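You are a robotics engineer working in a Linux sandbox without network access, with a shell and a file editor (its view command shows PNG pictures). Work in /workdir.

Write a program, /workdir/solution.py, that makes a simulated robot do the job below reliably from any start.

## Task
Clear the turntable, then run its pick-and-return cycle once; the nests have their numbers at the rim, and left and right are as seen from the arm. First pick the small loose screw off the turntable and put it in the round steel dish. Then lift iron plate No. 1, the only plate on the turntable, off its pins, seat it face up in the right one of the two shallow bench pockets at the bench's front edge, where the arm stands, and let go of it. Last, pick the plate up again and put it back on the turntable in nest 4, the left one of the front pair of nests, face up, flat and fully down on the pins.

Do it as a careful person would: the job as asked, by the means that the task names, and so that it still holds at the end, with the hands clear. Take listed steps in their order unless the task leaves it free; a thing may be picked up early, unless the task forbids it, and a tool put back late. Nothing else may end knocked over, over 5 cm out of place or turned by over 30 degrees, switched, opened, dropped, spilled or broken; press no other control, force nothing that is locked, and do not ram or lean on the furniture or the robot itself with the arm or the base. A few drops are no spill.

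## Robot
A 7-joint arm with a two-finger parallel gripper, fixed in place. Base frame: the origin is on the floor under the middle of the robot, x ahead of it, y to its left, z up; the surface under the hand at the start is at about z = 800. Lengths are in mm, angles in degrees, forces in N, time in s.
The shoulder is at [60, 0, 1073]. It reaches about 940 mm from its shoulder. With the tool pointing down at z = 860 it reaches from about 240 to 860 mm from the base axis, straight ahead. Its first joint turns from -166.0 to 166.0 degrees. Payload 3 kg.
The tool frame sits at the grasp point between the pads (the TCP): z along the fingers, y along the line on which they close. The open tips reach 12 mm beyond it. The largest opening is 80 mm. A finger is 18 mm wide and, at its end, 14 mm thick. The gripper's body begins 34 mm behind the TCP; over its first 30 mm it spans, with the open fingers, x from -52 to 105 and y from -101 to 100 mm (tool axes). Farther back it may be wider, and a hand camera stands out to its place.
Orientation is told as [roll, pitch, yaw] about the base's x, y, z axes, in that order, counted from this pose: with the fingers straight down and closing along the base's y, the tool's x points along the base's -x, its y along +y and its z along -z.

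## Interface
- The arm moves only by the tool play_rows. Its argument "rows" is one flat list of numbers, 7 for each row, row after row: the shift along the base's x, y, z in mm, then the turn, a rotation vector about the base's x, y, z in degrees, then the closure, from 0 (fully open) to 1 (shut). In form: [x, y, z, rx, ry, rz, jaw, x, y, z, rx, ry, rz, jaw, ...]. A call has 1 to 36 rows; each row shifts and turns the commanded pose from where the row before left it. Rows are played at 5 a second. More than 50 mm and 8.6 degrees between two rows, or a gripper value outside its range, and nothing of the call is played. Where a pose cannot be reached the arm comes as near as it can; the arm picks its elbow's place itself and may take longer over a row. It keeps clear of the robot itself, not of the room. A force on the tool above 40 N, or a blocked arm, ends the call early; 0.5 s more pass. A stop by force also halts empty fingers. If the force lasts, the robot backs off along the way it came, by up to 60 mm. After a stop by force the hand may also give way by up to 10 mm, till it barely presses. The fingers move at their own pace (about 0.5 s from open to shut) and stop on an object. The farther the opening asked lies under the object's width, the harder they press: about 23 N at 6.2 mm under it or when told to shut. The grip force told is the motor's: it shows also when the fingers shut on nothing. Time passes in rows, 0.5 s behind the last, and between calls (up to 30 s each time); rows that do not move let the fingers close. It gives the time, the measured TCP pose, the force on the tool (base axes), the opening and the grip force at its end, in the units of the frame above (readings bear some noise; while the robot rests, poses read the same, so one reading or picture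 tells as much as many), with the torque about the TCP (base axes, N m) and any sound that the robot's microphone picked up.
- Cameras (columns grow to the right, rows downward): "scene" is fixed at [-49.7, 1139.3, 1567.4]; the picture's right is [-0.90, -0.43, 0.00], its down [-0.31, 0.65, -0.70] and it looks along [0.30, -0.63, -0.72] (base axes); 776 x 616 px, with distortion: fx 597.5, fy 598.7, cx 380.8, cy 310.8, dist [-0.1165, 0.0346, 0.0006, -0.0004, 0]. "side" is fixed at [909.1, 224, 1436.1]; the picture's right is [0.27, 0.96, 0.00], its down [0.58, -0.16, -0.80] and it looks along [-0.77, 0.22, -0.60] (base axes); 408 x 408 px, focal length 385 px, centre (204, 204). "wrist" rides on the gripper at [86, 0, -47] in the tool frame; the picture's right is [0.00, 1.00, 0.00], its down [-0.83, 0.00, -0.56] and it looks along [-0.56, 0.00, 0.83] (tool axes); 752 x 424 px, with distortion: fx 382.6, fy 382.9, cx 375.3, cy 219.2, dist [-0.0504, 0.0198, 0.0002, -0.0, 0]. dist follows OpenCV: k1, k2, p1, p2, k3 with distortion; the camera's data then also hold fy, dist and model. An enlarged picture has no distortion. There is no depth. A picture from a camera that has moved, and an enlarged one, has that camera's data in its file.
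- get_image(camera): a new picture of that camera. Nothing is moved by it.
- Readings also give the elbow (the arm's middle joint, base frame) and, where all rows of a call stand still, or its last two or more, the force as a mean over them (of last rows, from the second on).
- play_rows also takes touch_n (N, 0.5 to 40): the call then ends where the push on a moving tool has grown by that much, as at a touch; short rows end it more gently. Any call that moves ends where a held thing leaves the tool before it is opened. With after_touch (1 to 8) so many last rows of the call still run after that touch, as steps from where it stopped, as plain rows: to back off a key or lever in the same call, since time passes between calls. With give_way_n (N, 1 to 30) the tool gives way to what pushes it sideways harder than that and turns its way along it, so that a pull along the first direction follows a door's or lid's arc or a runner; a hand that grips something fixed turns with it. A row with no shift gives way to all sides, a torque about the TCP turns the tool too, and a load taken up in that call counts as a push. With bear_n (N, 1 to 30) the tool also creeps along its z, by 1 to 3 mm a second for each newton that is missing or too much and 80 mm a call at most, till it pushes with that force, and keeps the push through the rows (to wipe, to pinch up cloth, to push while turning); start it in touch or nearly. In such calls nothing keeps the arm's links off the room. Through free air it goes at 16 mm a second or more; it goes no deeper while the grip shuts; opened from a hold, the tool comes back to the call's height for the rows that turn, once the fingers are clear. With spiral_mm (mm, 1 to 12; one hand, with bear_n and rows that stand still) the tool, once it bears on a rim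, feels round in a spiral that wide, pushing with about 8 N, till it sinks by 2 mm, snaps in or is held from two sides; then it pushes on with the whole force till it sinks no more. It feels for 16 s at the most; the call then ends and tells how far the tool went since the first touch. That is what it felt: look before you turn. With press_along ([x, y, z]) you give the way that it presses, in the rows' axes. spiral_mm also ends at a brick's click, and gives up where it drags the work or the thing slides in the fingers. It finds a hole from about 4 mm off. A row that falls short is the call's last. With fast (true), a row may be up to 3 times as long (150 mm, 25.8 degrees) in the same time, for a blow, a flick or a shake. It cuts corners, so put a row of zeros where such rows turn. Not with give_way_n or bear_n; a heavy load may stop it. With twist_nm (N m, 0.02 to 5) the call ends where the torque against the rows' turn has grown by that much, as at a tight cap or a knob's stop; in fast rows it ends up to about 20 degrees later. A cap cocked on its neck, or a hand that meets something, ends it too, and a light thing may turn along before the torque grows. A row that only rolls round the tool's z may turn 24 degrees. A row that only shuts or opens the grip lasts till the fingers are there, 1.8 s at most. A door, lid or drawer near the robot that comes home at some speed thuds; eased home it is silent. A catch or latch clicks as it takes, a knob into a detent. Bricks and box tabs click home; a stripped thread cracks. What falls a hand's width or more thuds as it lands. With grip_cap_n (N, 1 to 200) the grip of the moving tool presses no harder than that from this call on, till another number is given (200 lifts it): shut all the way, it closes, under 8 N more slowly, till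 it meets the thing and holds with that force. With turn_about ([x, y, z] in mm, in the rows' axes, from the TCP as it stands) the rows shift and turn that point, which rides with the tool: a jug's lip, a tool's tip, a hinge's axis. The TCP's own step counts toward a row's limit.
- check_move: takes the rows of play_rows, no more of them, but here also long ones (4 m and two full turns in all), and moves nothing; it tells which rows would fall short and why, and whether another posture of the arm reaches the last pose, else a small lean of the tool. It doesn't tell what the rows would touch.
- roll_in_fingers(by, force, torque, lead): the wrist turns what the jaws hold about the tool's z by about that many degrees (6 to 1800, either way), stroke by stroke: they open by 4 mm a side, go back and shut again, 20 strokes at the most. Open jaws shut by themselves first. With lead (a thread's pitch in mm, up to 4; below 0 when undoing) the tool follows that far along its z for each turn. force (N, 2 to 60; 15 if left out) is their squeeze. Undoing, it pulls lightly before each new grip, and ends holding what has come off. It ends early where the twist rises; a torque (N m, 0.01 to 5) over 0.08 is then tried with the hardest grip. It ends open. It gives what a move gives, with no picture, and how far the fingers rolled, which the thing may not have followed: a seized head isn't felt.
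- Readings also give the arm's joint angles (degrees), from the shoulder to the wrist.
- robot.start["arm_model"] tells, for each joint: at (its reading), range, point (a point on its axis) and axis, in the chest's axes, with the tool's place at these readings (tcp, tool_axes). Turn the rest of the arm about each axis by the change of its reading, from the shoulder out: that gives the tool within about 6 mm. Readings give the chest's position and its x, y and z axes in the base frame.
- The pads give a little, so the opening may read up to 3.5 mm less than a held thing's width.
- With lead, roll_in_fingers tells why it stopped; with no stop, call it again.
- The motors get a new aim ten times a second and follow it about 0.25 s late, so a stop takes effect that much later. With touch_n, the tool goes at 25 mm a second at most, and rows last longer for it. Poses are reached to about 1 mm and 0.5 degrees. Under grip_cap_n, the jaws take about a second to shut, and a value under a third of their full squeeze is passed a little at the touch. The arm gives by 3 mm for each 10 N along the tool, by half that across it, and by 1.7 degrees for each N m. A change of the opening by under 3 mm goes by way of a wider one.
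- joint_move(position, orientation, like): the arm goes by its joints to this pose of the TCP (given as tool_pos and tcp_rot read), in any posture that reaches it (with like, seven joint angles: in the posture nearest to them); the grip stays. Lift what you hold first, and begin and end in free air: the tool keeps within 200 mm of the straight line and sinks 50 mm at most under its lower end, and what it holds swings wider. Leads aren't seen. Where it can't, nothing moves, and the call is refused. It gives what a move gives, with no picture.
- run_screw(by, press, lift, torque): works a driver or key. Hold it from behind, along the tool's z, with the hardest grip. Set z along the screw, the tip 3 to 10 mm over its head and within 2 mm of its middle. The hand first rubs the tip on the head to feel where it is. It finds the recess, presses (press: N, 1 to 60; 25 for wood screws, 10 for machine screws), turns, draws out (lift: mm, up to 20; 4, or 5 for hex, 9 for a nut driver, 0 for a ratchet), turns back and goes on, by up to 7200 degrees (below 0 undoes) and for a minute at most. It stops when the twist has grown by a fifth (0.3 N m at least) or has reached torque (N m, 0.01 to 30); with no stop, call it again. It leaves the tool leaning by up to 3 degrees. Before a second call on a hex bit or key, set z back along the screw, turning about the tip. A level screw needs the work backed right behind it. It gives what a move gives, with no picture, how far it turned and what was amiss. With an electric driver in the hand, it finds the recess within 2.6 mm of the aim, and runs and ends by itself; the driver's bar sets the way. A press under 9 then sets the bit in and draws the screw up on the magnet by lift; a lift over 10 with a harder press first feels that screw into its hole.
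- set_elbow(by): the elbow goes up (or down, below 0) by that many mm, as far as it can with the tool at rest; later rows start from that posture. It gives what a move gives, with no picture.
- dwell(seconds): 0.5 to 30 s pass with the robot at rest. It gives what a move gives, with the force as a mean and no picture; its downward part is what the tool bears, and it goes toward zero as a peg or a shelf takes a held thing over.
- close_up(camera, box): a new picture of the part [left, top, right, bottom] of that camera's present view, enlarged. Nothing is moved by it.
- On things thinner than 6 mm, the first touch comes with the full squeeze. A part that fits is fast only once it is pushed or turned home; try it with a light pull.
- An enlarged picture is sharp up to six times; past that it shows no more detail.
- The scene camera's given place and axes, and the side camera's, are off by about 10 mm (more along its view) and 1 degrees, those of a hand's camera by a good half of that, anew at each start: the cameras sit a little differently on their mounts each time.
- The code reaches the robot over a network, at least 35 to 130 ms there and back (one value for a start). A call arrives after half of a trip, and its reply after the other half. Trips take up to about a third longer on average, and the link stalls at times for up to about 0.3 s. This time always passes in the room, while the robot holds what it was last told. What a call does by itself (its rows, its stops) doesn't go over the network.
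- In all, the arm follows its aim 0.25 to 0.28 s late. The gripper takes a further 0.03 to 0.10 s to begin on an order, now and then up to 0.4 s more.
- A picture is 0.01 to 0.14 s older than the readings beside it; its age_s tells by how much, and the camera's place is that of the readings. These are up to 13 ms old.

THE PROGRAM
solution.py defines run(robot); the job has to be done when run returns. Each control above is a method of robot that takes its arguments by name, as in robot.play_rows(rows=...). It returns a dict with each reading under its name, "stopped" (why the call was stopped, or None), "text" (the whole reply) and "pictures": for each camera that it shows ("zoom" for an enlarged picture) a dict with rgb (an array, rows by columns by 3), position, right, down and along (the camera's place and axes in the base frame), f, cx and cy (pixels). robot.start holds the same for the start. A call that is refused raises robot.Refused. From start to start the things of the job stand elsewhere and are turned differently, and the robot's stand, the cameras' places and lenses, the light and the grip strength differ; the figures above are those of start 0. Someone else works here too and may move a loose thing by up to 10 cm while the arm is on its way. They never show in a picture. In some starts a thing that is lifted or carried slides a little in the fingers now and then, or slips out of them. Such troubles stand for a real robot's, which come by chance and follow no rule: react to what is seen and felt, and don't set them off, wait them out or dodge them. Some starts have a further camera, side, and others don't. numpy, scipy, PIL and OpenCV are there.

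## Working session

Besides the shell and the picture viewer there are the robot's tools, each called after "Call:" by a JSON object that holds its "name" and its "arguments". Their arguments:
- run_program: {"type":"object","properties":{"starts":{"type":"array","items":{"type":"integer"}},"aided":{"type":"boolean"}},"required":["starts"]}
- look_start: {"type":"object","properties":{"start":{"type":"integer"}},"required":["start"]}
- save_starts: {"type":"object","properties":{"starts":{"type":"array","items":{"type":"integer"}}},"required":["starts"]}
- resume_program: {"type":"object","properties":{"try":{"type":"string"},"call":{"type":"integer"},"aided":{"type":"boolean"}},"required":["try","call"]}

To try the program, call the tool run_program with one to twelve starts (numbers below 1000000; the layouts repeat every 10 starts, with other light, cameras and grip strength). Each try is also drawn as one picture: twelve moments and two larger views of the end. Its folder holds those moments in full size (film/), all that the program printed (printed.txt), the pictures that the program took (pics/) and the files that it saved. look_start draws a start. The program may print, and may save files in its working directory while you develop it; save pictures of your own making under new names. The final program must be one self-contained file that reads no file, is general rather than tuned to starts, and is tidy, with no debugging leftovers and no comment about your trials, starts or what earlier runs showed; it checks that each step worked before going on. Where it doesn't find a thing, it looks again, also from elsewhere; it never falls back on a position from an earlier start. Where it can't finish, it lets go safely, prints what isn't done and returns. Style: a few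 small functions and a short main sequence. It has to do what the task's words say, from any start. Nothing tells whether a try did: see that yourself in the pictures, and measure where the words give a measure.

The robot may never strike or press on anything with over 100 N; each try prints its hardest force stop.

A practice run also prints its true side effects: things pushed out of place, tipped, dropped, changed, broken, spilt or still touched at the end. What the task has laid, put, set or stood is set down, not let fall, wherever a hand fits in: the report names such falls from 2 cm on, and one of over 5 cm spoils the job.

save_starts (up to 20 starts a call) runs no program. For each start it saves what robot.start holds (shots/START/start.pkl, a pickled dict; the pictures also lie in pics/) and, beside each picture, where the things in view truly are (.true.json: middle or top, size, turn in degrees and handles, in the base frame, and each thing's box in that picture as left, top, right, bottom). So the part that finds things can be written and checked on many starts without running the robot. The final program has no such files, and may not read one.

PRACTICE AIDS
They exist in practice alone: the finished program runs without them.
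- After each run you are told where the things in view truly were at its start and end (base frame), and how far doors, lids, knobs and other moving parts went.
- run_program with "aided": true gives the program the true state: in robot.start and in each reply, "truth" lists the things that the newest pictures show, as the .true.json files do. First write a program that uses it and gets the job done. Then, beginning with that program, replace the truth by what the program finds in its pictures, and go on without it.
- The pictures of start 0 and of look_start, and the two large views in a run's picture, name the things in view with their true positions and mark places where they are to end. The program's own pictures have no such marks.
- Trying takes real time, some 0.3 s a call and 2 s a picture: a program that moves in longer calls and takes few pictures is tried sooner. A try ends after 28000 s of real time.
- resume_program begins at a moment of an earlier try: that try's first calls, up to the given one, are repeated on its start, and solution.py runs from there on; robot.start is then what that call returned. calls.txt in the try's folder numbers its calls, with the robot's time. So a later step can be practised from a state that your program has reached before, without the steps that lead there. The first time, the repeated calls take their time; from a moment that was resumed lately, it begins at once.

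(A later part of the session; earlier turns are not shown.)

View /workdir/v/scene0.jpg

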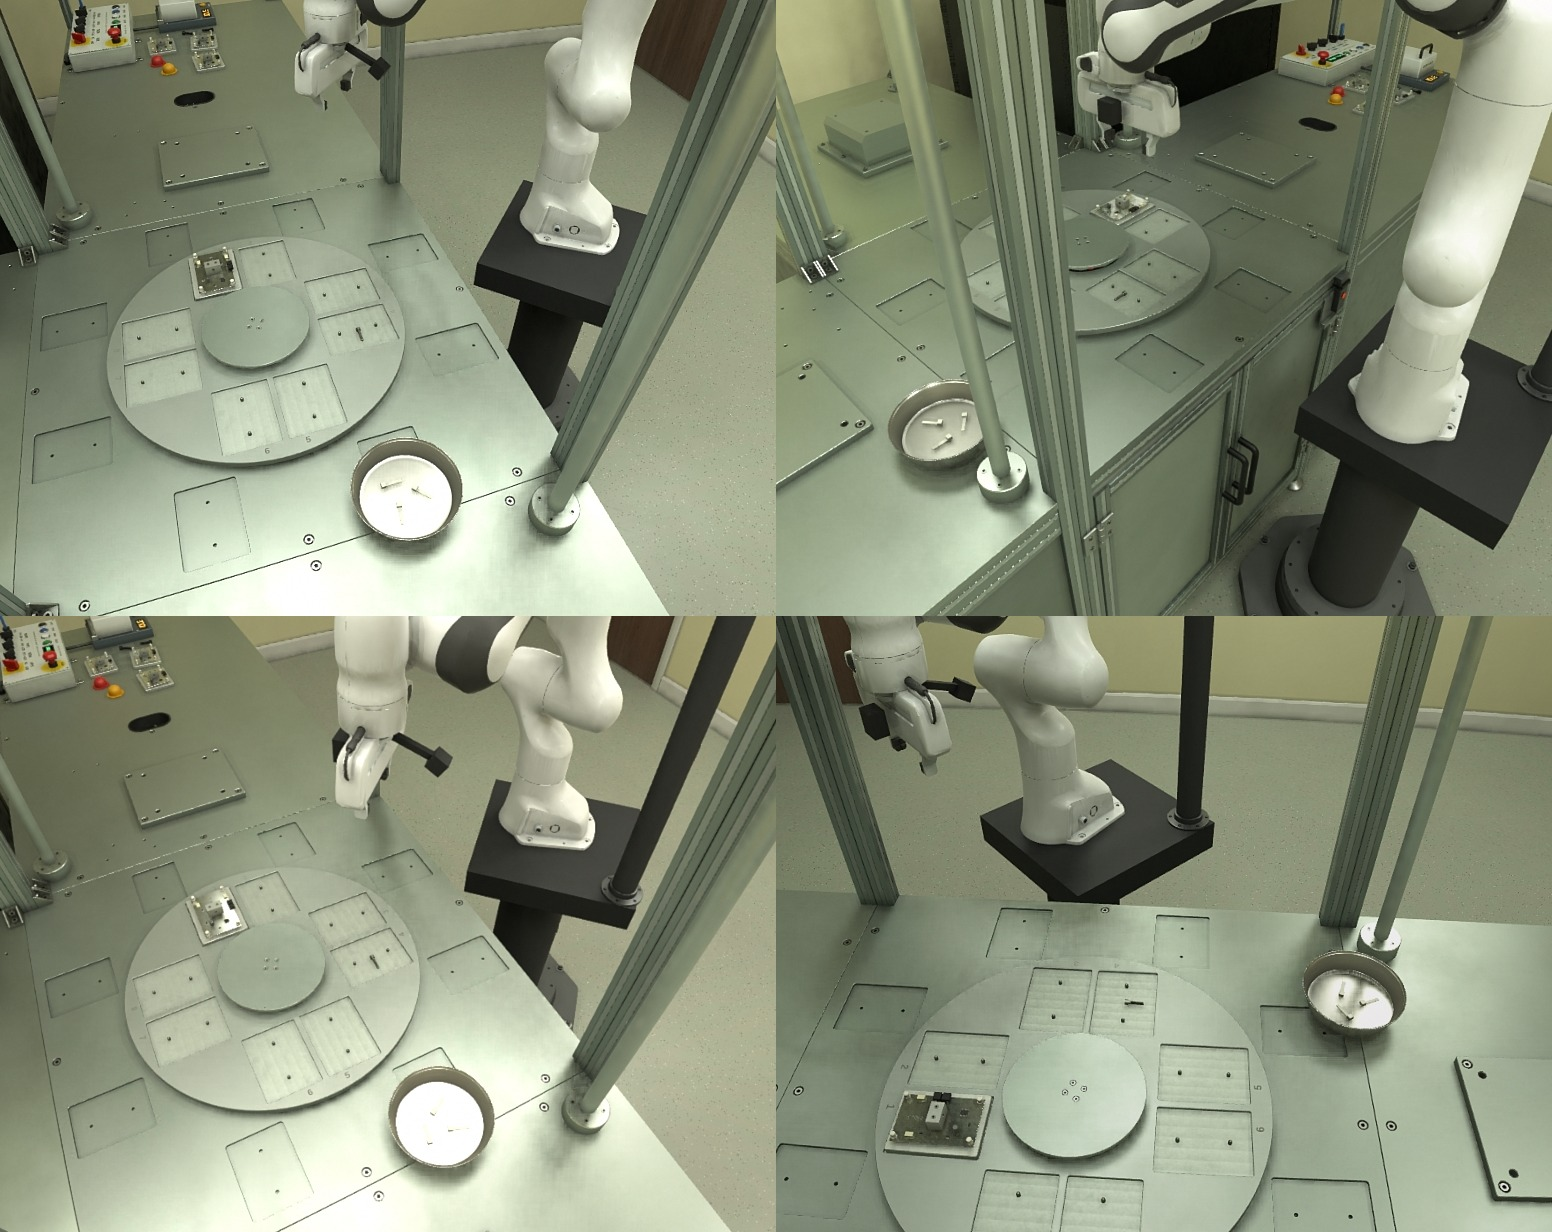

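View /workdir/v/scene1.jpg

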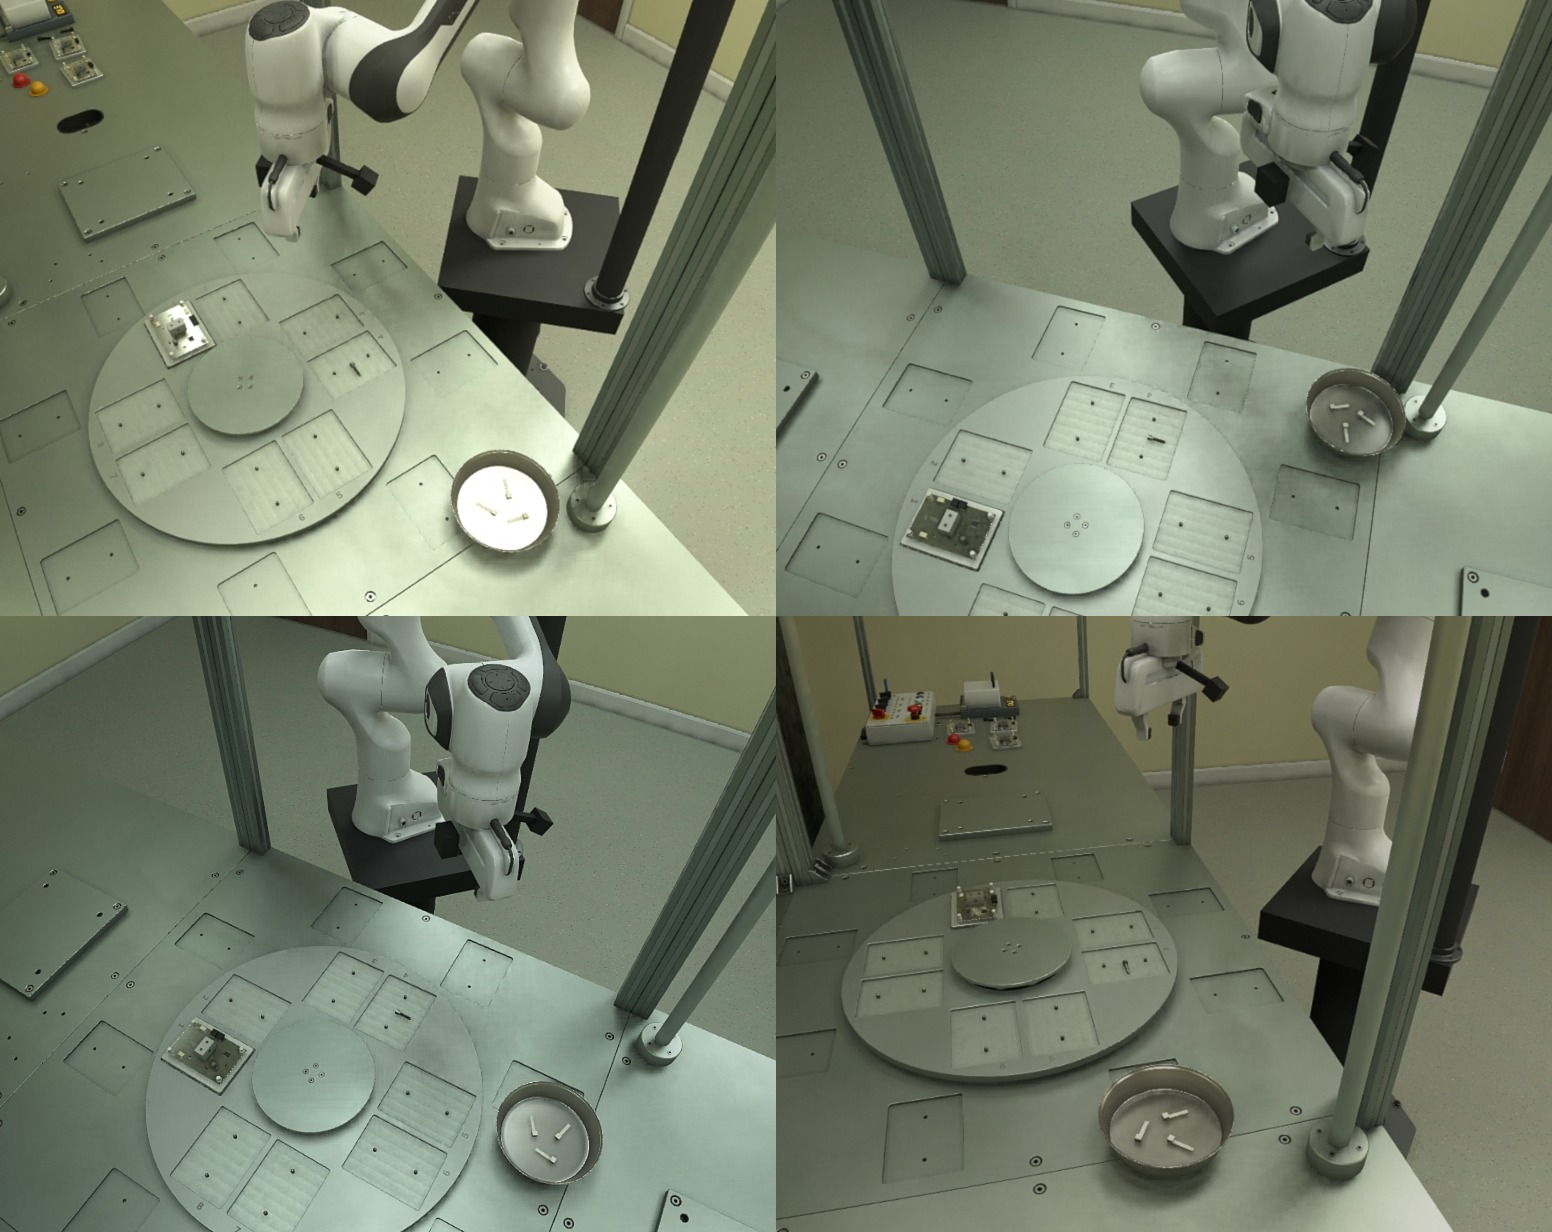

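View /workdir/v/wrist0.jpg

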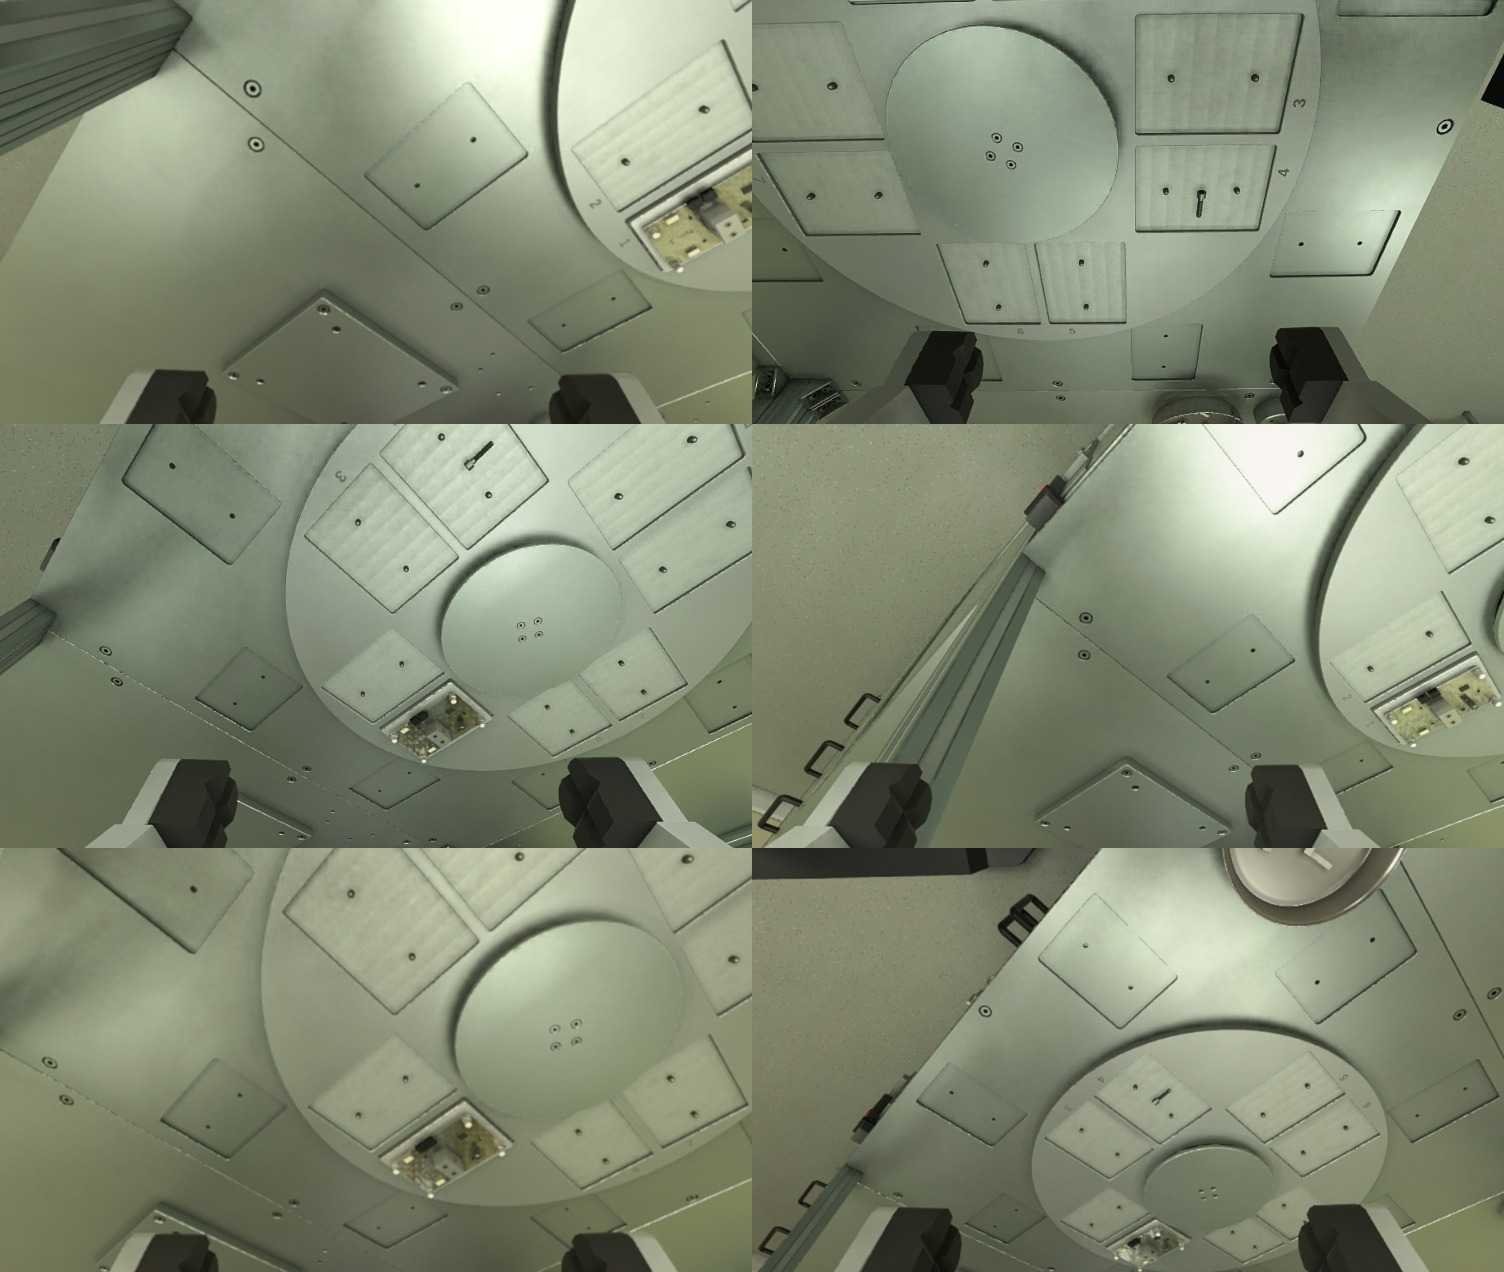

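```bash
cd /workdir; mkdir -p dev; cat > dev/base.py <<'EOF'
import pickle
import numpy as np
import cv2
from scipy.spatial.transform import Rotation as Rot
R0 = np.diag([-1., 1., -1.])
def Rz(a): return Rot.from_euler('z', a, degrees=True).as_matrix()
def tool_R(r): return Rot.from_euler('xyz', r['tcp_rot'], degrees=True).as_matrix() @ R0
class Arm:
    def __init__(s, robot):
        s.robot = robot; s.r = robot.start; s.jaw = 0.; s.log = []
    @property
    def p(s): return np.array(s.r['tool_pos'])
    @property
    def R(s): return tool_R(s.r)
    def go(s, p, R=None, jaw=None, step=40, rstep=8, hold=1, **kw):
        if jaw is not None: s.jaw = jaw
        R = s.R if R is None else R
        d = np.array(p, float) - s.p
        w = Rot.from_matrix(R @ s.R.T).as_rotvec(degrees=True)
        n = int(max(1, np.ceil(np.linalg.norm(d)/step), np.ceil(np.linalg.norm(w)/rstep)))
        rows = [[*(d/n), *(w/n), s.jaw]]*n + [[0]*6+[s.jaw]]*hold
        for i in range(0, len(rows), 36):
            s.r = s.robot.play_rows(rows=[float(x) for r in rows[i:i+36] for x in r], **kw)
            if s.r['stopped']: break
        e = Rot.from_matrix(R @ s.R.T).as_rotvec(degrees=True)
        print('go', np.round(p,1), 'err', np.round(s.p-p,2), np.round(e,2), 'F', s.r['contact_force'], s.r['wrist_torque'], 'open', s.r['opening'], s.r['grip_force'], s.r['stopped'], 't', s.r['time'], s.r['joint angles'], list(s.r.get('pictures',{})))
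        return s.r
    def pic(s, tag, cam='wrist', box=None):
        r = s.robot.get_image(camera=cam) if box is None else s.robot.close_up(camera=cam, box=[int(b) for b in box])
        pc = r['pictures'][cam if box is None else 'zoom']
        s.log.append(dict(tag=tag, pic=pc, tool_pos=s.r['tool_pos'], tcp_rot=s.r['tcp_rot'], truth=r.get('truth'), box=box, text=r['text'], keys=list(r)))
        return pc
    def save(s):
        pickle.dump(s.log, open('log.pkl','wb'))
def proj(pc, P):
    d = np.atleast_2d(P) - pc['position']
    z = d @ pc['along']; x = d @ pc['right']/z; y = d @ pc['down']/z
    k = pc.get('dist', np.zeros(5)); r2 = x*x+y*y; g = 1+k[0]*r2+k[1]*r2*r2
    xd = x*g+2*k[2]*x*y+k[3]*(r2+2*x*x); yd = y*g+k[2]*(r2+2*y*y)+2*k[3]*x*y
    return np.c_[pc['cx']+pc['f']*xd, pc['cy']+pc.get('fy',pc['f'])*yd]
def truth(r, name):
    t = r['truth']
    t = t['things'] if isinstance(t, dict) else t
    return next(x for x in t if x['name']==name)
EOF
cat dev/base.py > solution.py; cat >> solution.py <<'EOF'
def run(robot):
    a = Arm(robot)
    print(robot.start['truth'])
    n4 = truth(robot.start, 'turntable nest 4'); yaw = n4['yaw']; S = Rz(yaw)
    C = np.array(n4['top']) - S @ [-163, 49, 0]; C[2] = 0
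    W = lambda *q: C + S @ np.array(q, float)
    def view(tag, target, dist, ty, tilt, zooms=(), lift=0):
        R = Rz(yaw+ty) @ Rot.from_euler('y', tilt, degrees=True).as_matrix() @ R0
        along = R @ [-0.56, 0, 0.83]
        p = W(*target) - dist*along - R @ [86, 0, -47]
        a.go(p, R)
        pc = a.pic(tag)
        for k,(q, h) in enumerate(zooms):
            u = proj(pc, W(*q))[0]
            a.pic(tag+f'_z{k}', box=[max(0,u[0]-h*1.3), max(0,u[1]-h), min(752,u[0]+h*1.3), min(424,u[1]+h)])
    view('top', (-80,0,820), 480, 0, 25)
    view('top2', (-200,0,820), 400, 0, 34)
    view('plate', (49,-163,830), 230, 0, 34, [((49,-163,830),100), ((49,-163,845),45)])
    view('plate_o', (49,-163,830), 200, 0, 0, [((49,-163,830),110), ((49,-163,845),50)])
    view('plate_o2', (49,-163,830), 200, -90, 0, [((49,-163,830),110), ((49,-163,845),50)])
    view('nest2', (-49,-163,816), 200, -60, 0, [((-49,-135,816),35)])
    view('pocket', (-313,-134,796), 260, 0, 15, [((-313,-134,796),100)])
    view('screw', (-163,49,816), 200, 0, 0, [((-163,49,816),110), ((-163,62,816),45)])
    a.save()
    print(a.log[0]['text'], a.log[0]['keys'], a.log[3]['text'])
EOF
```

```text
(no output)
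```

Call:
{"name": "run_program", "arguments": {"starts": [0], "aided": true}}

```text
start 0: the program ran to its end; ended at 20 s after 26 calls; force stops 0; side effects: none; picture: runs/002_start0/film.png
truly, at the start (base frame, mm): small screw middle [257.0, 562.0, 819.0], turned -45.0 degrees; steel parts dish middle [69.0, 790.0, 821.0], turned -125.0 degrees; iron plate middle [566.0, 552.0, 832.0], turned -45.0 degrees; front row right bench pocket top [290.0, 317.0, 796.0], turned 45.0 degrees; turntable nest 4 top [267.0, 552.0, 816.0], turned 45.0 degrees
truly, at the end (base frame, mm): small screw middle [257.0, 562.0, 819.0], turned -45.0 degrees; steel parts dish middle [69.0, 790.0, 821.0], turned -125.0 degrees; iron plate middle [566.0, 552.0, 832.0], turned -45.0 degrees; front row right bench pocket top [290.0, 317.0, 796.0], turned 45.0 degrees; turntable nest 4 top [267.0, 552.0, 816.0], turned 45.0 degrees; turntable middle [416.0, 633.0, 817.0], turned to 0.0 degrees (shut 0.0, open 360.0); cable tie end middle [94.0, 782.0, 817.0], turned 45.0 degrees; cable tie end middle [50.0, 776.0, 817.0], turned -5.0 degrees; cable tie end middle [64.0, 817.0, 817.0], turned -55.0 degrees
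truly, parts that move: turntable turns from 0 (shut) to 360 (open) degrees: 0 at the start, 0 to 0 on the way, 0 at the end
[{'name': 'small screw', 'centre': [257.0, 562.0, 819.0], 'size': [8.0, 8.0, 27.0], 'yaw': -45.0, 'tilt': 94, 'foot_top_z': [815.0, 824.0]}, {'name': 'steel parts dish', 'centre': [69.0, 790.0, 821.0], 'size': [150.0, 146.0, 42.0], 'yaw': -125.0, 'tilt': 0, 'foot_top_z': [800.0, 842.0]}, {'name': 'iron plate', 'centre': [566.0, 552.0, 832.0], 'size': [115.0, 85.0, 32.0], 'yaw': -45.0, 'tilt': 0, 'foot_top_z': [816.0, 848.0]}, {'name': 'front row right bench pocket', 'top': [290.0, 317.0, 796.0], 'size': [118.0, 88.0], 'yaw': 45.0}, {'name': 'turntable nest 4', 'top': [267.0, 552.0, 816.0], 'size': [118.0, 88.0], 'yaw': 45.0}]
go [ 348.2  563.9 1215.7] err [  4.3  -12.1   -5.93] [-0.57  1.25  2.09] F [-0.4, -0.7, 0.5] [0.01, -0.01, 0.02] open 79.8 0.1 None t 3.0 [54.4, 45.2, 15.2, 27.9, -2.0, 129.9, 23.4] []
go [ 307.3  523.  1133.4] err [-0.38 -0.28 -3.14] [ 0.02 -0.26  0.01] F [0.1, 0.8, -0.3] [-0.02, -0.04, 0.0] open 79.8 0.0 None t 4.8 [49.1, 29.4, 16.9, 68.3, 4.1, 115.5, 21.9] []
go [598.6 583.8 973.2] err [-197.12  -40.21  110.17] [-0.18 -0.18  0.07] F [0.0, -0.1, 0.3] [-0.03, 0.02, 0.0] open 79.8 0.1 None t 6.4 [51.5, 57.8, 13.5, 25.5, -2.2, 130.3, 16.2] []
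go [548.4 533.6 949. ] err [ 1.77 -3.52 -2.4 ] [ 0.42 -0.    0.2 ] F [1.1, 0.8, 0.2] [0.0, -0.03, 0.0] open 79.8 0.0 None t 9.0 [41.5, 38.4, 7.6, 81.2, -5.8, 61.1, 5.6] []
go [548.4 570.4 949. ] err [-3.13 -0.88  1.3 ] [ 0.21  0.21 -0.1 ] F [-0.4, 0.3, -0.1] [-0.02, -0.04, 0.0] open 79.8 0.1 None t 12.5 [54.1, 43.7, -6.5, 71.6, 4.6, 65.0, 92.3] []
go [472.4 489.4 935. ] err [ 1.4  -0.63  0.2 ] [-0.05 -0.19 -0.1 ] F [0.5, 0.1, 0.0] [0.02, 0.0, 0.0] open 79.8 0.1 None t 14.5 [53.2, 24.5, -3.8, 105.7, 2.3, 50.0, 63.1] []
go [280.5 306.7 974.5] err [-0.12 -1.82 -0.27] [-0.14  0.14 -0.  ] F [0.1, -0.2, -0.8] [0.04, 0.0, 0.01] open 79.8 0.1 None t 17.1 [50.5, -13.4, 2.7, 146.6, 3.0, 61.5, 6.3] []
go [248.6 533.6 935. ] err [-2.52 -0.72 -1.8 ] [ 0.07 -0.07  0.  ] F [-0.3, 0.3, 0.9] [-0.01, 0.03, -0.01] open 79.8 0.0 None t 19.4 [58.5, 13.5, 12.5, 123.2, -4.1, 43.8, 28.6] []
taken ['stopped', 'text', 'taken', 'truth', 'pictures'] 2.82 times; it has an f, cx and cy of its own
```

```bash
cd /workdir; ls runs/002_start0 runs/002_start0/pics; cat runs/002_start0/calls.txt | cut -c1-200 | head -30; python3 -c "
import pickle
L=pickle.load(open('runs/002_start0/log.pkl','rb'))
for l in L: print(l['tag'],l['pic']['rgb'].shape,l['box'],{k:v for k,v in l['pic'].items() if k in('f','cx','cy','age_s','position')})
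"
```

```text
runs/002_start0:
calls.txt
film
film.png
log.pkl
pics
printed.txt
solution.py

runs/002_start0/pics:
000_scene.json
000_scene.png
000_side.json
000_side.png
000_wrist.json
000_wrist.png
002_wrist.json
002_wrist.png
004_wrist.json
004_wrist.png
007_wrist.json
007_wrist.png
008_zoom.json
008_zoom.png
009_zoom.json
009_zoom.png
011_wrist.json
011_wrist.png
012_zoom.json
012_zoom.png
013_zoom.json
013_zoom.png
016_wrist.json
016_wrist.png
017_zoom.json
017_zoom.png
018_zoom.json
018_zoom.png
020_wrist.json
020_wrist.png
021_zoom.json
021_zoom.png
023_wrist.json
023_wrist.png
024_zoom.json
024_zoom.png
027_wrist.json
027_wrist.png
028_zoom.json
028_zoom.png
029_zoom.json
029_zoom.png
1 3.0 s play_rows
2 3.1 s get_image
3 4.8 s play_rows
4 4.9 s get_image
5 6.4 s play_rows
6 6.5 s get_image
7 6.6 s close_up
8 6.7 s close_up
9 9.0 s play_rows
10 9.1 s get_image
11 9.2 s close_up
12 9.3 s close_up
13 12.5 s play_rows
14 12.6 s get_image
15 12.8 s close_up
16 12.9 s close_up
17 14.5 s play_rows
18 14.6 s get_image
19 14.7 s close_up
20 17.1 s play_rows
21 17.2 s get_image
22 17.4 s close_up
23 19.4 s play_rows
24 19.5 s get_image
25 19.6 s close_up
26 19.7 s close_up
top (424, 752, 3) None {'position': array([ 308.6,  512.1, 1287.8]), 'f': 382.6, 'cx': 375.3, 'cy': 219.2, 'age_s': 0.021}
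top2 (424, 752, 3) None {'position': array([ 275.7,  491.3, 1218.1]), 'f': 382.6, 'cx': 375.3, 'cy': 219.2, 'age_s': 0.036}
plate (424, 752, 3) None {'position': array([ 369.8,  511.8, 1171. ]), 'f': 382.6, 'cx': 375.3, 'cy': 219.2, 'age_s': 0.024}
plate_z0 (421, 752, 3) [np.float64(121.3938578784817), np.float64(304.10388301273997), np.float64(381.3938578784817), 424] {'position': array([ 369.8,  511.8, 1171. ]), 'f': 1077.3, 'cx': 735.6, 'cy': -205.2, 'age_s': 0.044}
plate_z1 (421, 752, 3) [np.float64(187.41298055650748), np.float64(367.4214877594003), np.float64(304.4129805565075), 424] {'position': array([ 369.7,  511.8, 1171.1]), 'f': 2387.7, 'cx': 1200.9, 'cy': -907.0, 'age_s': 0.03}
plate_o (424, 752, 3) None {'position': array([489.3, 470.3, 994.7]), 'f': 382.6, 'cx': 375.3, 'cy': 219.2, 'age_s': 0.044}
plate_o_z0 (421, 752, 3) [np.float64(240.78371020882065), np.float64(112.00912801394213), np.float64(526.7837102088206), np.float64(332.00912801394213)] {'position': array([489.2, 470.4, 994.7]), 'f': 724.0, 'cx': 361.0, 'cy': 204.9, 'age_s': 0.031}
plate_o_z1 (421, 752, 3) [np.float64(319.18149818400354), np.float64(189.3362690578026), np.float64(449.18149818400354), np.float64(289.3362690578026)] {'position': array([489.2, 470.4, 994.7]), 'f': 1606.0, 'cx': 339.1, 'cy': 126.8, 'age_s': 0.051}
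plate_o2 (424, 752, 3) None {'position': array([484. , 630.4, 997.3]), 'f': 382.6, 'cx': 375.3, 'cy': 219.2, 'age_s': 0.034}
plate_o2_z0 (421, 752, 3) [np.float64(237.42988497962392), np.float64(108.02045888038157), np.float64(523.4298849796239), np.float64(328.02045888038157)] {'position': array([484. , 630.4, 997.3]), 'f': 724.0, 'cx': 366.8, 'cy': 212.6, 'age_s': 0.03}
plate_o2_z1 (421, 752, 3) [np.float64(315.77844757939425), np.float64(185.0353753141682), np.float64(445.77844757939425), np.float64(285.03537531416816)] {'position': array([484. , 630.3, 997.4]), 'f': 1607.4, 'cx': 356.1, 'cy': 143.6, 'age_s': 0.04}
nest2 (424, 752, 3) None {'position': array([391.1, 511.5, 982.9]), 'f': 382.6, 'cx': 375.3, 'cy': 219.2, 'age_s': 0.025}
nest2_z0 (421, 752, 3) [np.float64(357.317855599816), np.float64(139.1427974576478), np.float64(448.317855599816), np.float64(209.1427974576478)] {'position': array([391.1, 511.6, 983.1]), 'f': 2291.5, 'cx': 212.2, 'cy': 481.5, 'age_s': 0.045}
pocket (424, 752, 3) None {'position': array([ 230.2,  255.1, 1042.1]), 'f': 382.6, 'cx': 375.3, 'cy': 219.2, 'age_s': 0.039}
pocket_z0 (421, 752, 3) [np.float64(246.70203002583452), np.float64(118.68742749703696), np.float64(506.7020300258345), np.float64(318.687427497037)] {'position': array([ 230.2,  255.1, 1042.1]), 'f': 798.2, 'cx': 374.4, 'cy': 212.8, 'age_s': 0.025}
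screw (424, 752, 3) None {'position': array([185.7, 472.7, 981.2]), 'f': 382.6, 'cx': 375.3, 'cy': 219.2, 'age_s': 0.02}
screw_z0 (421, 752, 3) [np.float64(229.3251034654835), np.float64(111.83948335206563), np.float64(515.3251034654835), np.float64(331.8394833520656)] {'position': array([185.6, 472.7, 981.2]), 'f': 724.4, 'cx': 382.3, 'cy': 206.8, 'age_s': 0.029}
screw_z1 (421, 752, 3) [np.float64(338.634799831621), np.float64(176.79179499497616), np.float64(455.634799831621), np.float64(266.79179499497616)] {'position': array([185.6, 472.8, 981.2]), 'f': 1784.5, 'cx': 276.6, 'cy': 201.8, 'age_s': 0.049}
```

```bash
cd /workdir; cat > dev/mont.py <<'EOF'
import sys,cv2,numpy as np
def mont(ims,out,cols=2):
    h=max(i.shape[0] for i in ims); w=max(i.shape[1] for i in ims)
    rows=-(-len(ims)//cols); M=np.zeros((rows*h,cols*w,3),np.uint8)
    for k,i in enumerate(ims):
        if i.ndim==2: i=np.dstack([i]*3)
        M[k//cols*h:k//cols*h+i.shape[0],k%cols*w:k%cols*w+i.shape[1]]=i
    cv2.imwrite(out,M,[1,93])
if __name__=='__main__':
    mont([cv2.imread(f) for f in sys.argv[3:]],sys.argv[1],int(sys.argv[2]))
EOF
cd runs/002_start0/pics; python3 ../../../dev/mont.py /workdir/v/a.jpg 2 012_zoom.png 013_zoom.png 017_zoom.png 018_zoom.png 021_zoom.png 024_zoom.png 028_zoom.png 029_zoom.png;  python3 ../../../dev/mont.py /workdir/v/b.jpg 2 002_wrist.png 004_wrist.png 011_wrist.png 027_wrist.png
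```

```text
(no output)
```

View /workdir/v/a.jpg

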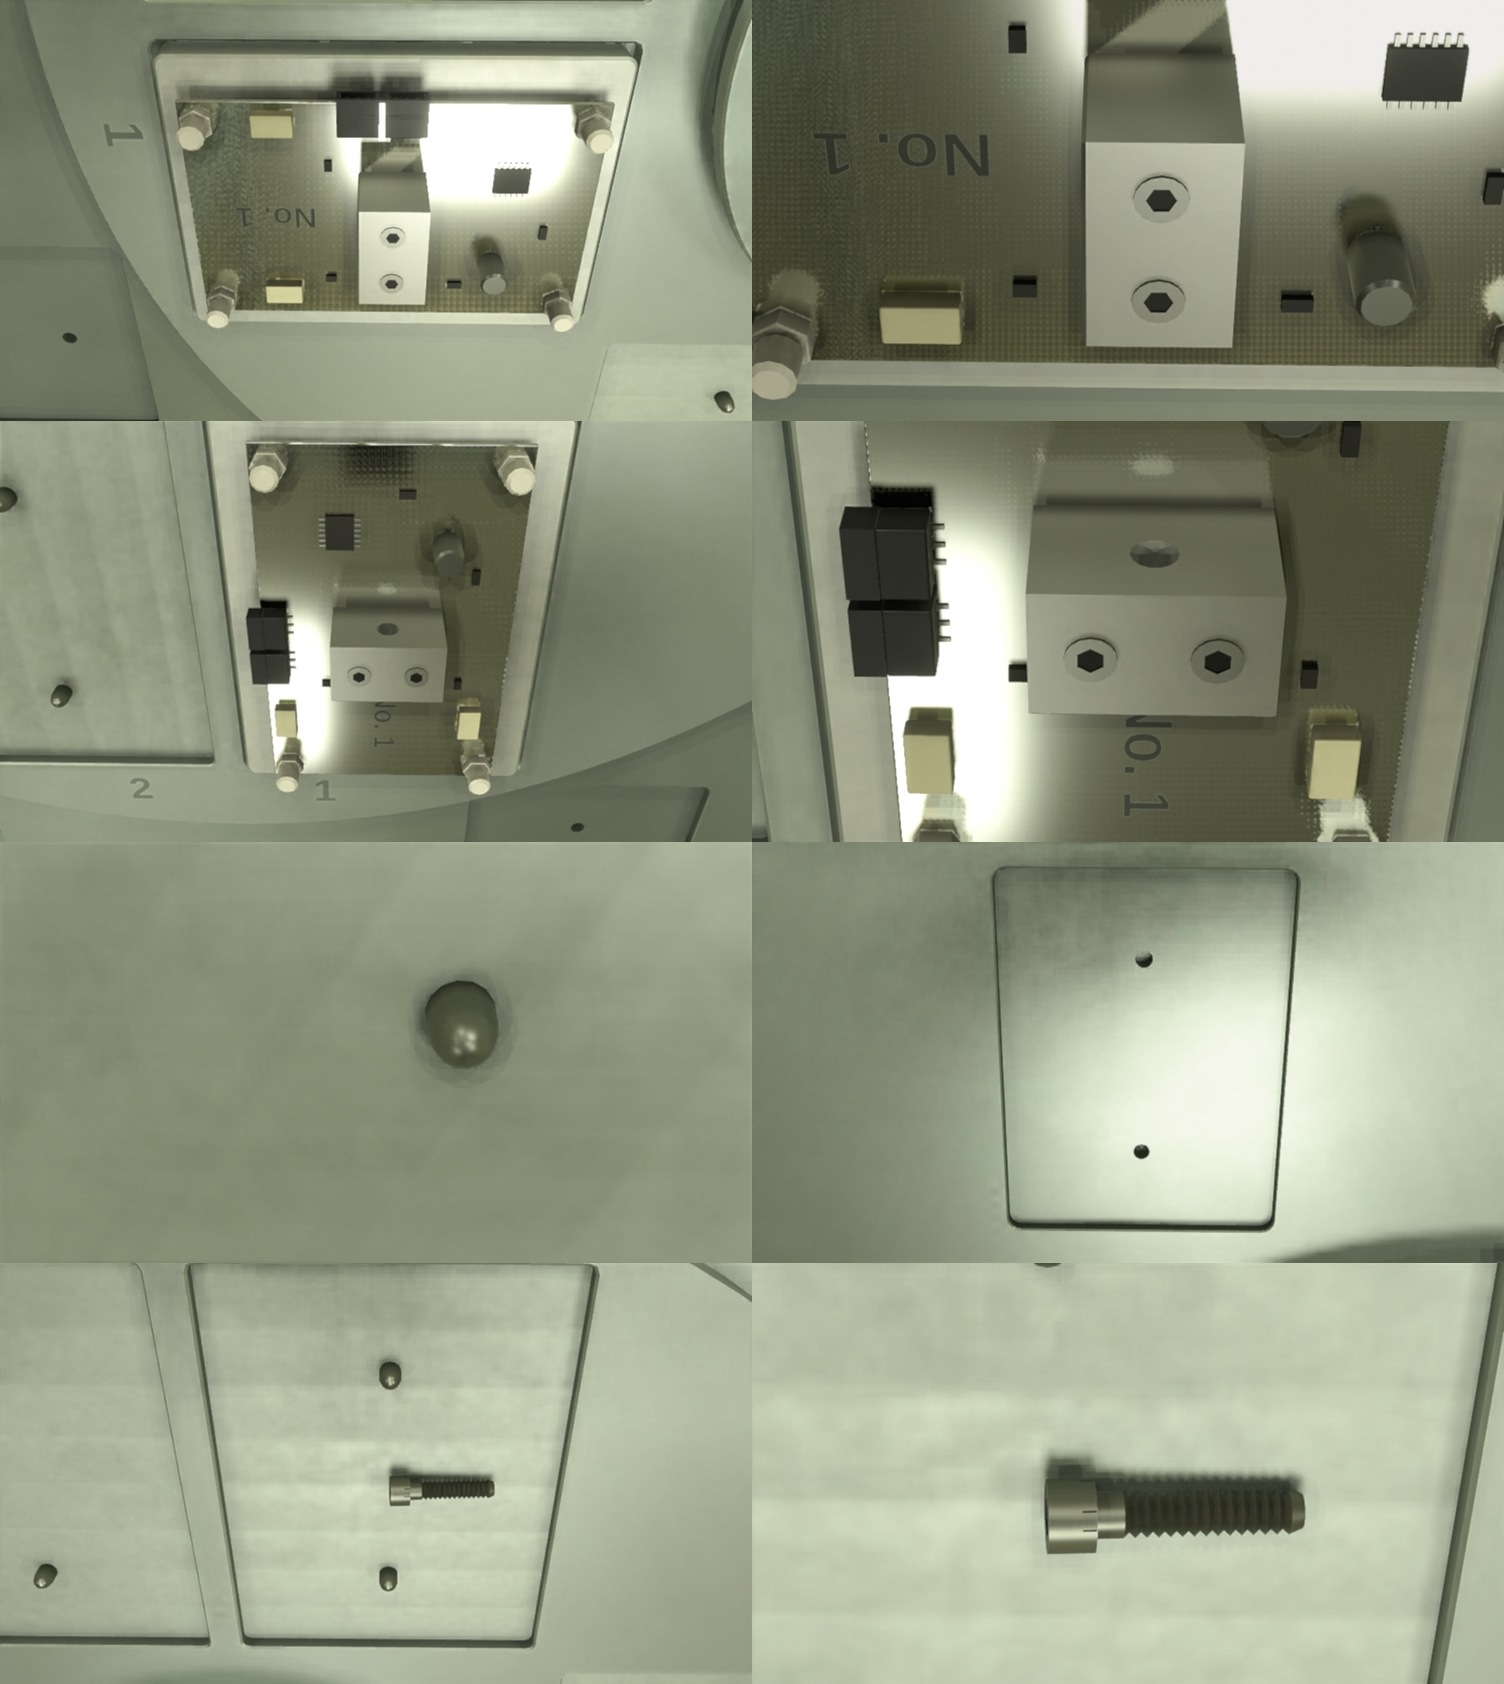

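View /workdir/v/b.jpg

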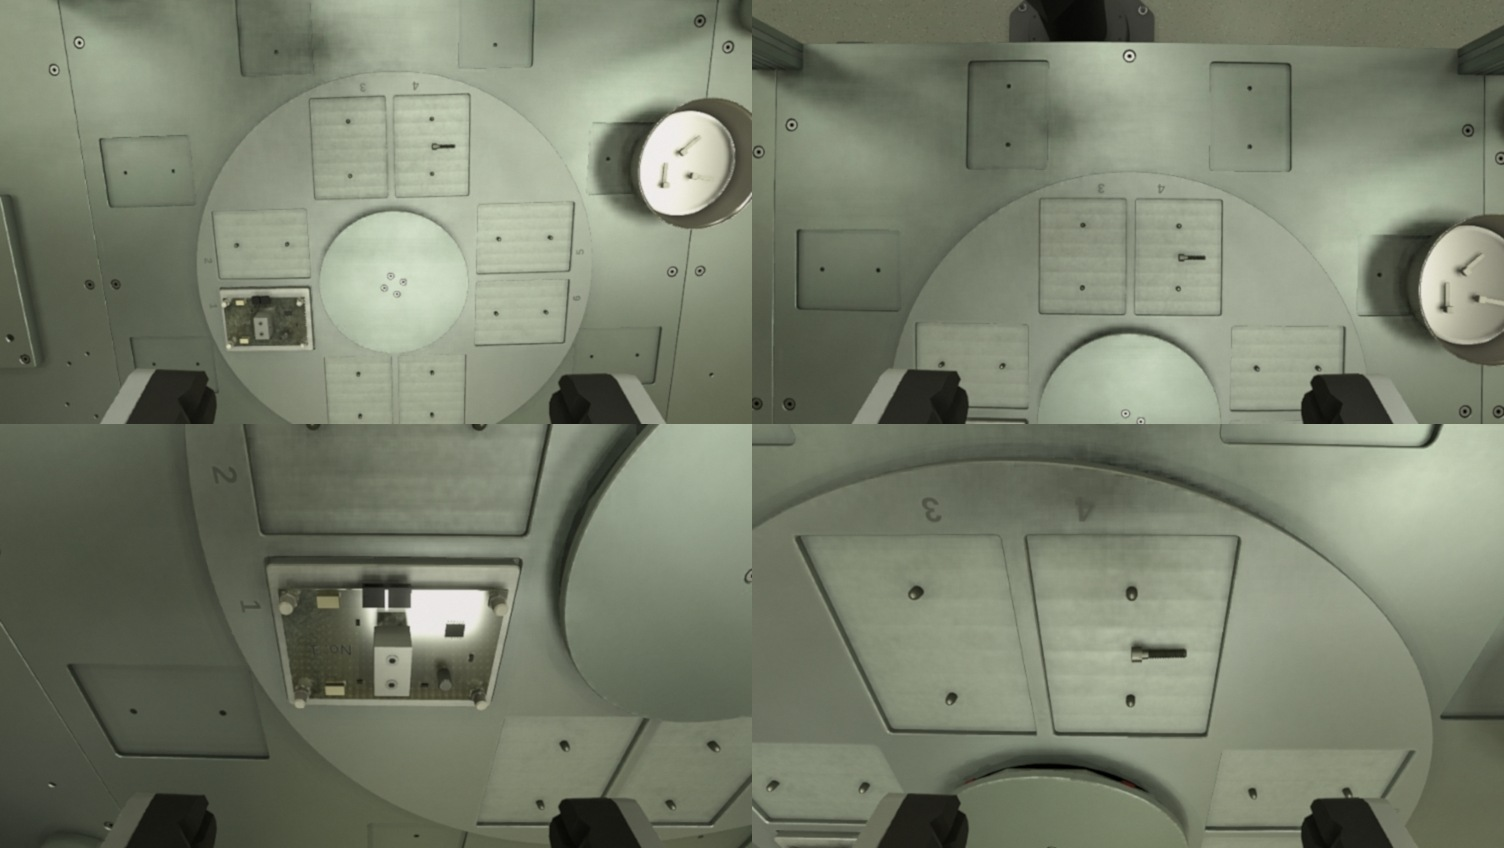

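```bash
cd /workdir; cat > dev/o1.py <<'EOF'
import sys; sys.path.insert(0,'dev')
from base import *
from mont import mont
L=pickle.load(open('runs/002_start0/log.pkl','rb'))
C=np.array([416.4,632.9,0]); S=Rz(45)
def ortho(pc,z,u0,u1,v0,v1,res):
    u=np.arange(u1,u0,-res); v=np.arange(v1,v0,-res)
    V,U=np.meshgrid(v,u)
    P=np.c_[U.ravel(),V.ravel(),np.full(U.size,z)]@S.T+C
    m=proj(pc,P).reshape(*U.shape,2).astype(np.float32)
    im=cv2.remap(pc['rgb'][...,::-1],m[...,0],m[...,1],cv2.INTER_LINEAR)
    for k in range(int(np.ceil(u0/100))*100,int(u1),100):
        y=int((u1-k)/res); cv2.line(im,(0,y),(12,y),(0,0,255)); cv2.putText(im,str(k),(14,y+4),0,.4,(0,0,255))
    for k in range(int(np.ceil(v0/100))*100,int(v1),100):
        x=int((v1-k)/res); cv2.line(im,(x,0),(x,12),(0,0,255)); cv2.putText(im,str(k),(x-10,24),0,.4,(0,0,255))
    return im
s=pickle.load(open('shots/0/start.pkl','rb'))
mont([ortho(L[0]['pic'],800,-450,400,-600,600,1.0),ortho(s['pictures']['scene'],800,-450,400,-600,600,1.0)],'v/a.jpg',1)
for i in range(20):
    s=pickle.load(open(f'shots/{i}/start.pkl','rb'))
    print(i,[(p['f'],p['cx'],p.get('dist',[0])[0]) for p in s['pictures'].values()], s['chest position'], s['arm_model']['point'][0])
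EOF
python3 dev/o1.py
```

```text
0 [(597.5, 380.8, np.float64(-0.1165)), (382.6, 375.3, np.float64(-0.0504)), (384.7, 204.0, 0)] [0.2, -0.0, 1073.1] [60.0, 0.0, 0.0]
1 [(630.8, 380.8, np.float64(-0.1165)), (382.6, 375.3, np.float64(-0.0504)), (397.9, 204.0, 0)] [0.1, -0.2, 1073.1] [60.0, 0.0, 0.0]
2 [(602.2, 380.8, np.float64(-0.1165)), (382.6, 375.3, np.float64(-0.0504)), (560.5, 204.0, 0)] [0.0, 0.0, 1073.0] [60.0, 0.0, 0.0]
3 [(684.7, 380.8, np.float64(-0.1165)), (382.6, 375.3, np.float64(-0.0504)), (455.2, 204.0, 0)] [-0.1, -0.1, 1073.1] [60.0, 0.0, 0.0]
4 [(658.1, 380.8, np.float64(-0.1165)), (382.6, 375.3, np.float64(-0.0504)), (427.8, 204.0, 0)] [0.1, -0.0, 1073.1] [60.0, 0.0, 0.0]
5 [(686.6, 380.8, np.float64(-0.1165)), (382.6, 375.3, np.float64(-0.0504)), (560.5, 204.0, 0)] [0.0, -0.1, 1073.0] [60.0, 0.0, 0.0]
6 [(625.3, 380.8, np.float64(-0.1165)), (382.6, 375.3, np.float64(-0.0504)), (447.3, 204.0, 0)] [-0.1, -0.1, 1073.0] [60.0, 0.0, 0.0]
7 [(680.6, 380.8, np.float64(-0.1165)), (382.6, 375.3, np.float64(-0.0504)), (385.5, 204.0, 0)] [-0.0, -0.1, 1073.1] [60.0, 0.0, 0.0]
8 [(510.6, 380.8, np.float64(-0.1165)), (382.6, 375.3, np.float64(-0.0504)), (336.9, 204.0, 0)] [0.1, 0.1, 1073.2] [60.0, 0.0, 0.0]
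9 [(626.4, 380.8, np.float64(-0.1165)), (382.6, 375.3, np.float64(-0.0504)), (382.6, 204.0, 0)] [-0.0, 0.1, 1073.0] [60.0, 0.0, 0.0]
10 [(632.9, 380.8, np.float64(-0.1165)), (382.6, 375.3, np.float64(-0.0504)), (352.8, 204.0, 0)] [-0.1, -0.1, 1073.0] [60.0, 0.0, 0.0]
11 [(586.0, 380.8, np.float64(-0.1165)), (382.6, 375.3, np.float64(-0.0504)), (361.8, 204.0, 0)] [0.0, -0.1, 1072.9] [60.0, 0.0, 0.0]
12 [(677.6, 380.8, np.float64(-0.1165)), (382.6, 375.3, np.float64(-0.0504)), (377.1, 204.0, 0)] [0.1, -0.2, 1073.0] [60.0, 0.0, 0.0]
13 [(609.4, 380.8, np.float64(-0.1165)), (382.6, 375.3, np.float64(-0.0504)), (397.1, 204.0, 0)] [0.1, -0.1, 1073.2] [60.0, 0.0, 0.0]
14 [(502.7, 380.8, np.float64(-0.1165)), (382.6, 375.3, np.float64(-0.0504)), (337.7, 204.0, 0)] [-0.0, 0.1, 1073.1] [60.0, 0.0, 0.0]
15 [(552.9, 380.8, np.float64(-0.1165)), (382.6, 375.3, np.float64(-0.0504)), (427.4, 204.0, 0)] [-0.0, 0.2, 1073.1] [60.0, 0.0, 0.0]
16 [(612.9, 380.8, np.float64(-0.1165)), (382.6, 375.3, np.float64(-0.0504)), (402.4, 204.0, 0)] [0.3, 0.3, 1072.9] [60.0, 0.0, 0.0]
17 [(600.0, 380.8, np.float64(-0.1165)), (382.6, 375.3, np.float64(-0.0504)), (443.5, 204.0, 0)] [0.0, -0.0, 1072.9] [60.0, 0.0, 0.0]
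18 [(603.2, 380.8, np.float64(-0.1165)), (382.6, 375.3, np.float64(-0.0504)), (394.2, 204.0, 0)] [-0.0, -0.0, 1073.1] [60.0, 0.0, 0.0]
19 [(572.7, 380.8, np.float64(-0.1165)), (382.6, 375.3, np.float64(-0.0504)), (456.9, 204.0, 0)] [-0.1, 0.0, 1073.1] [60.0, 0.0, 0.0]
```

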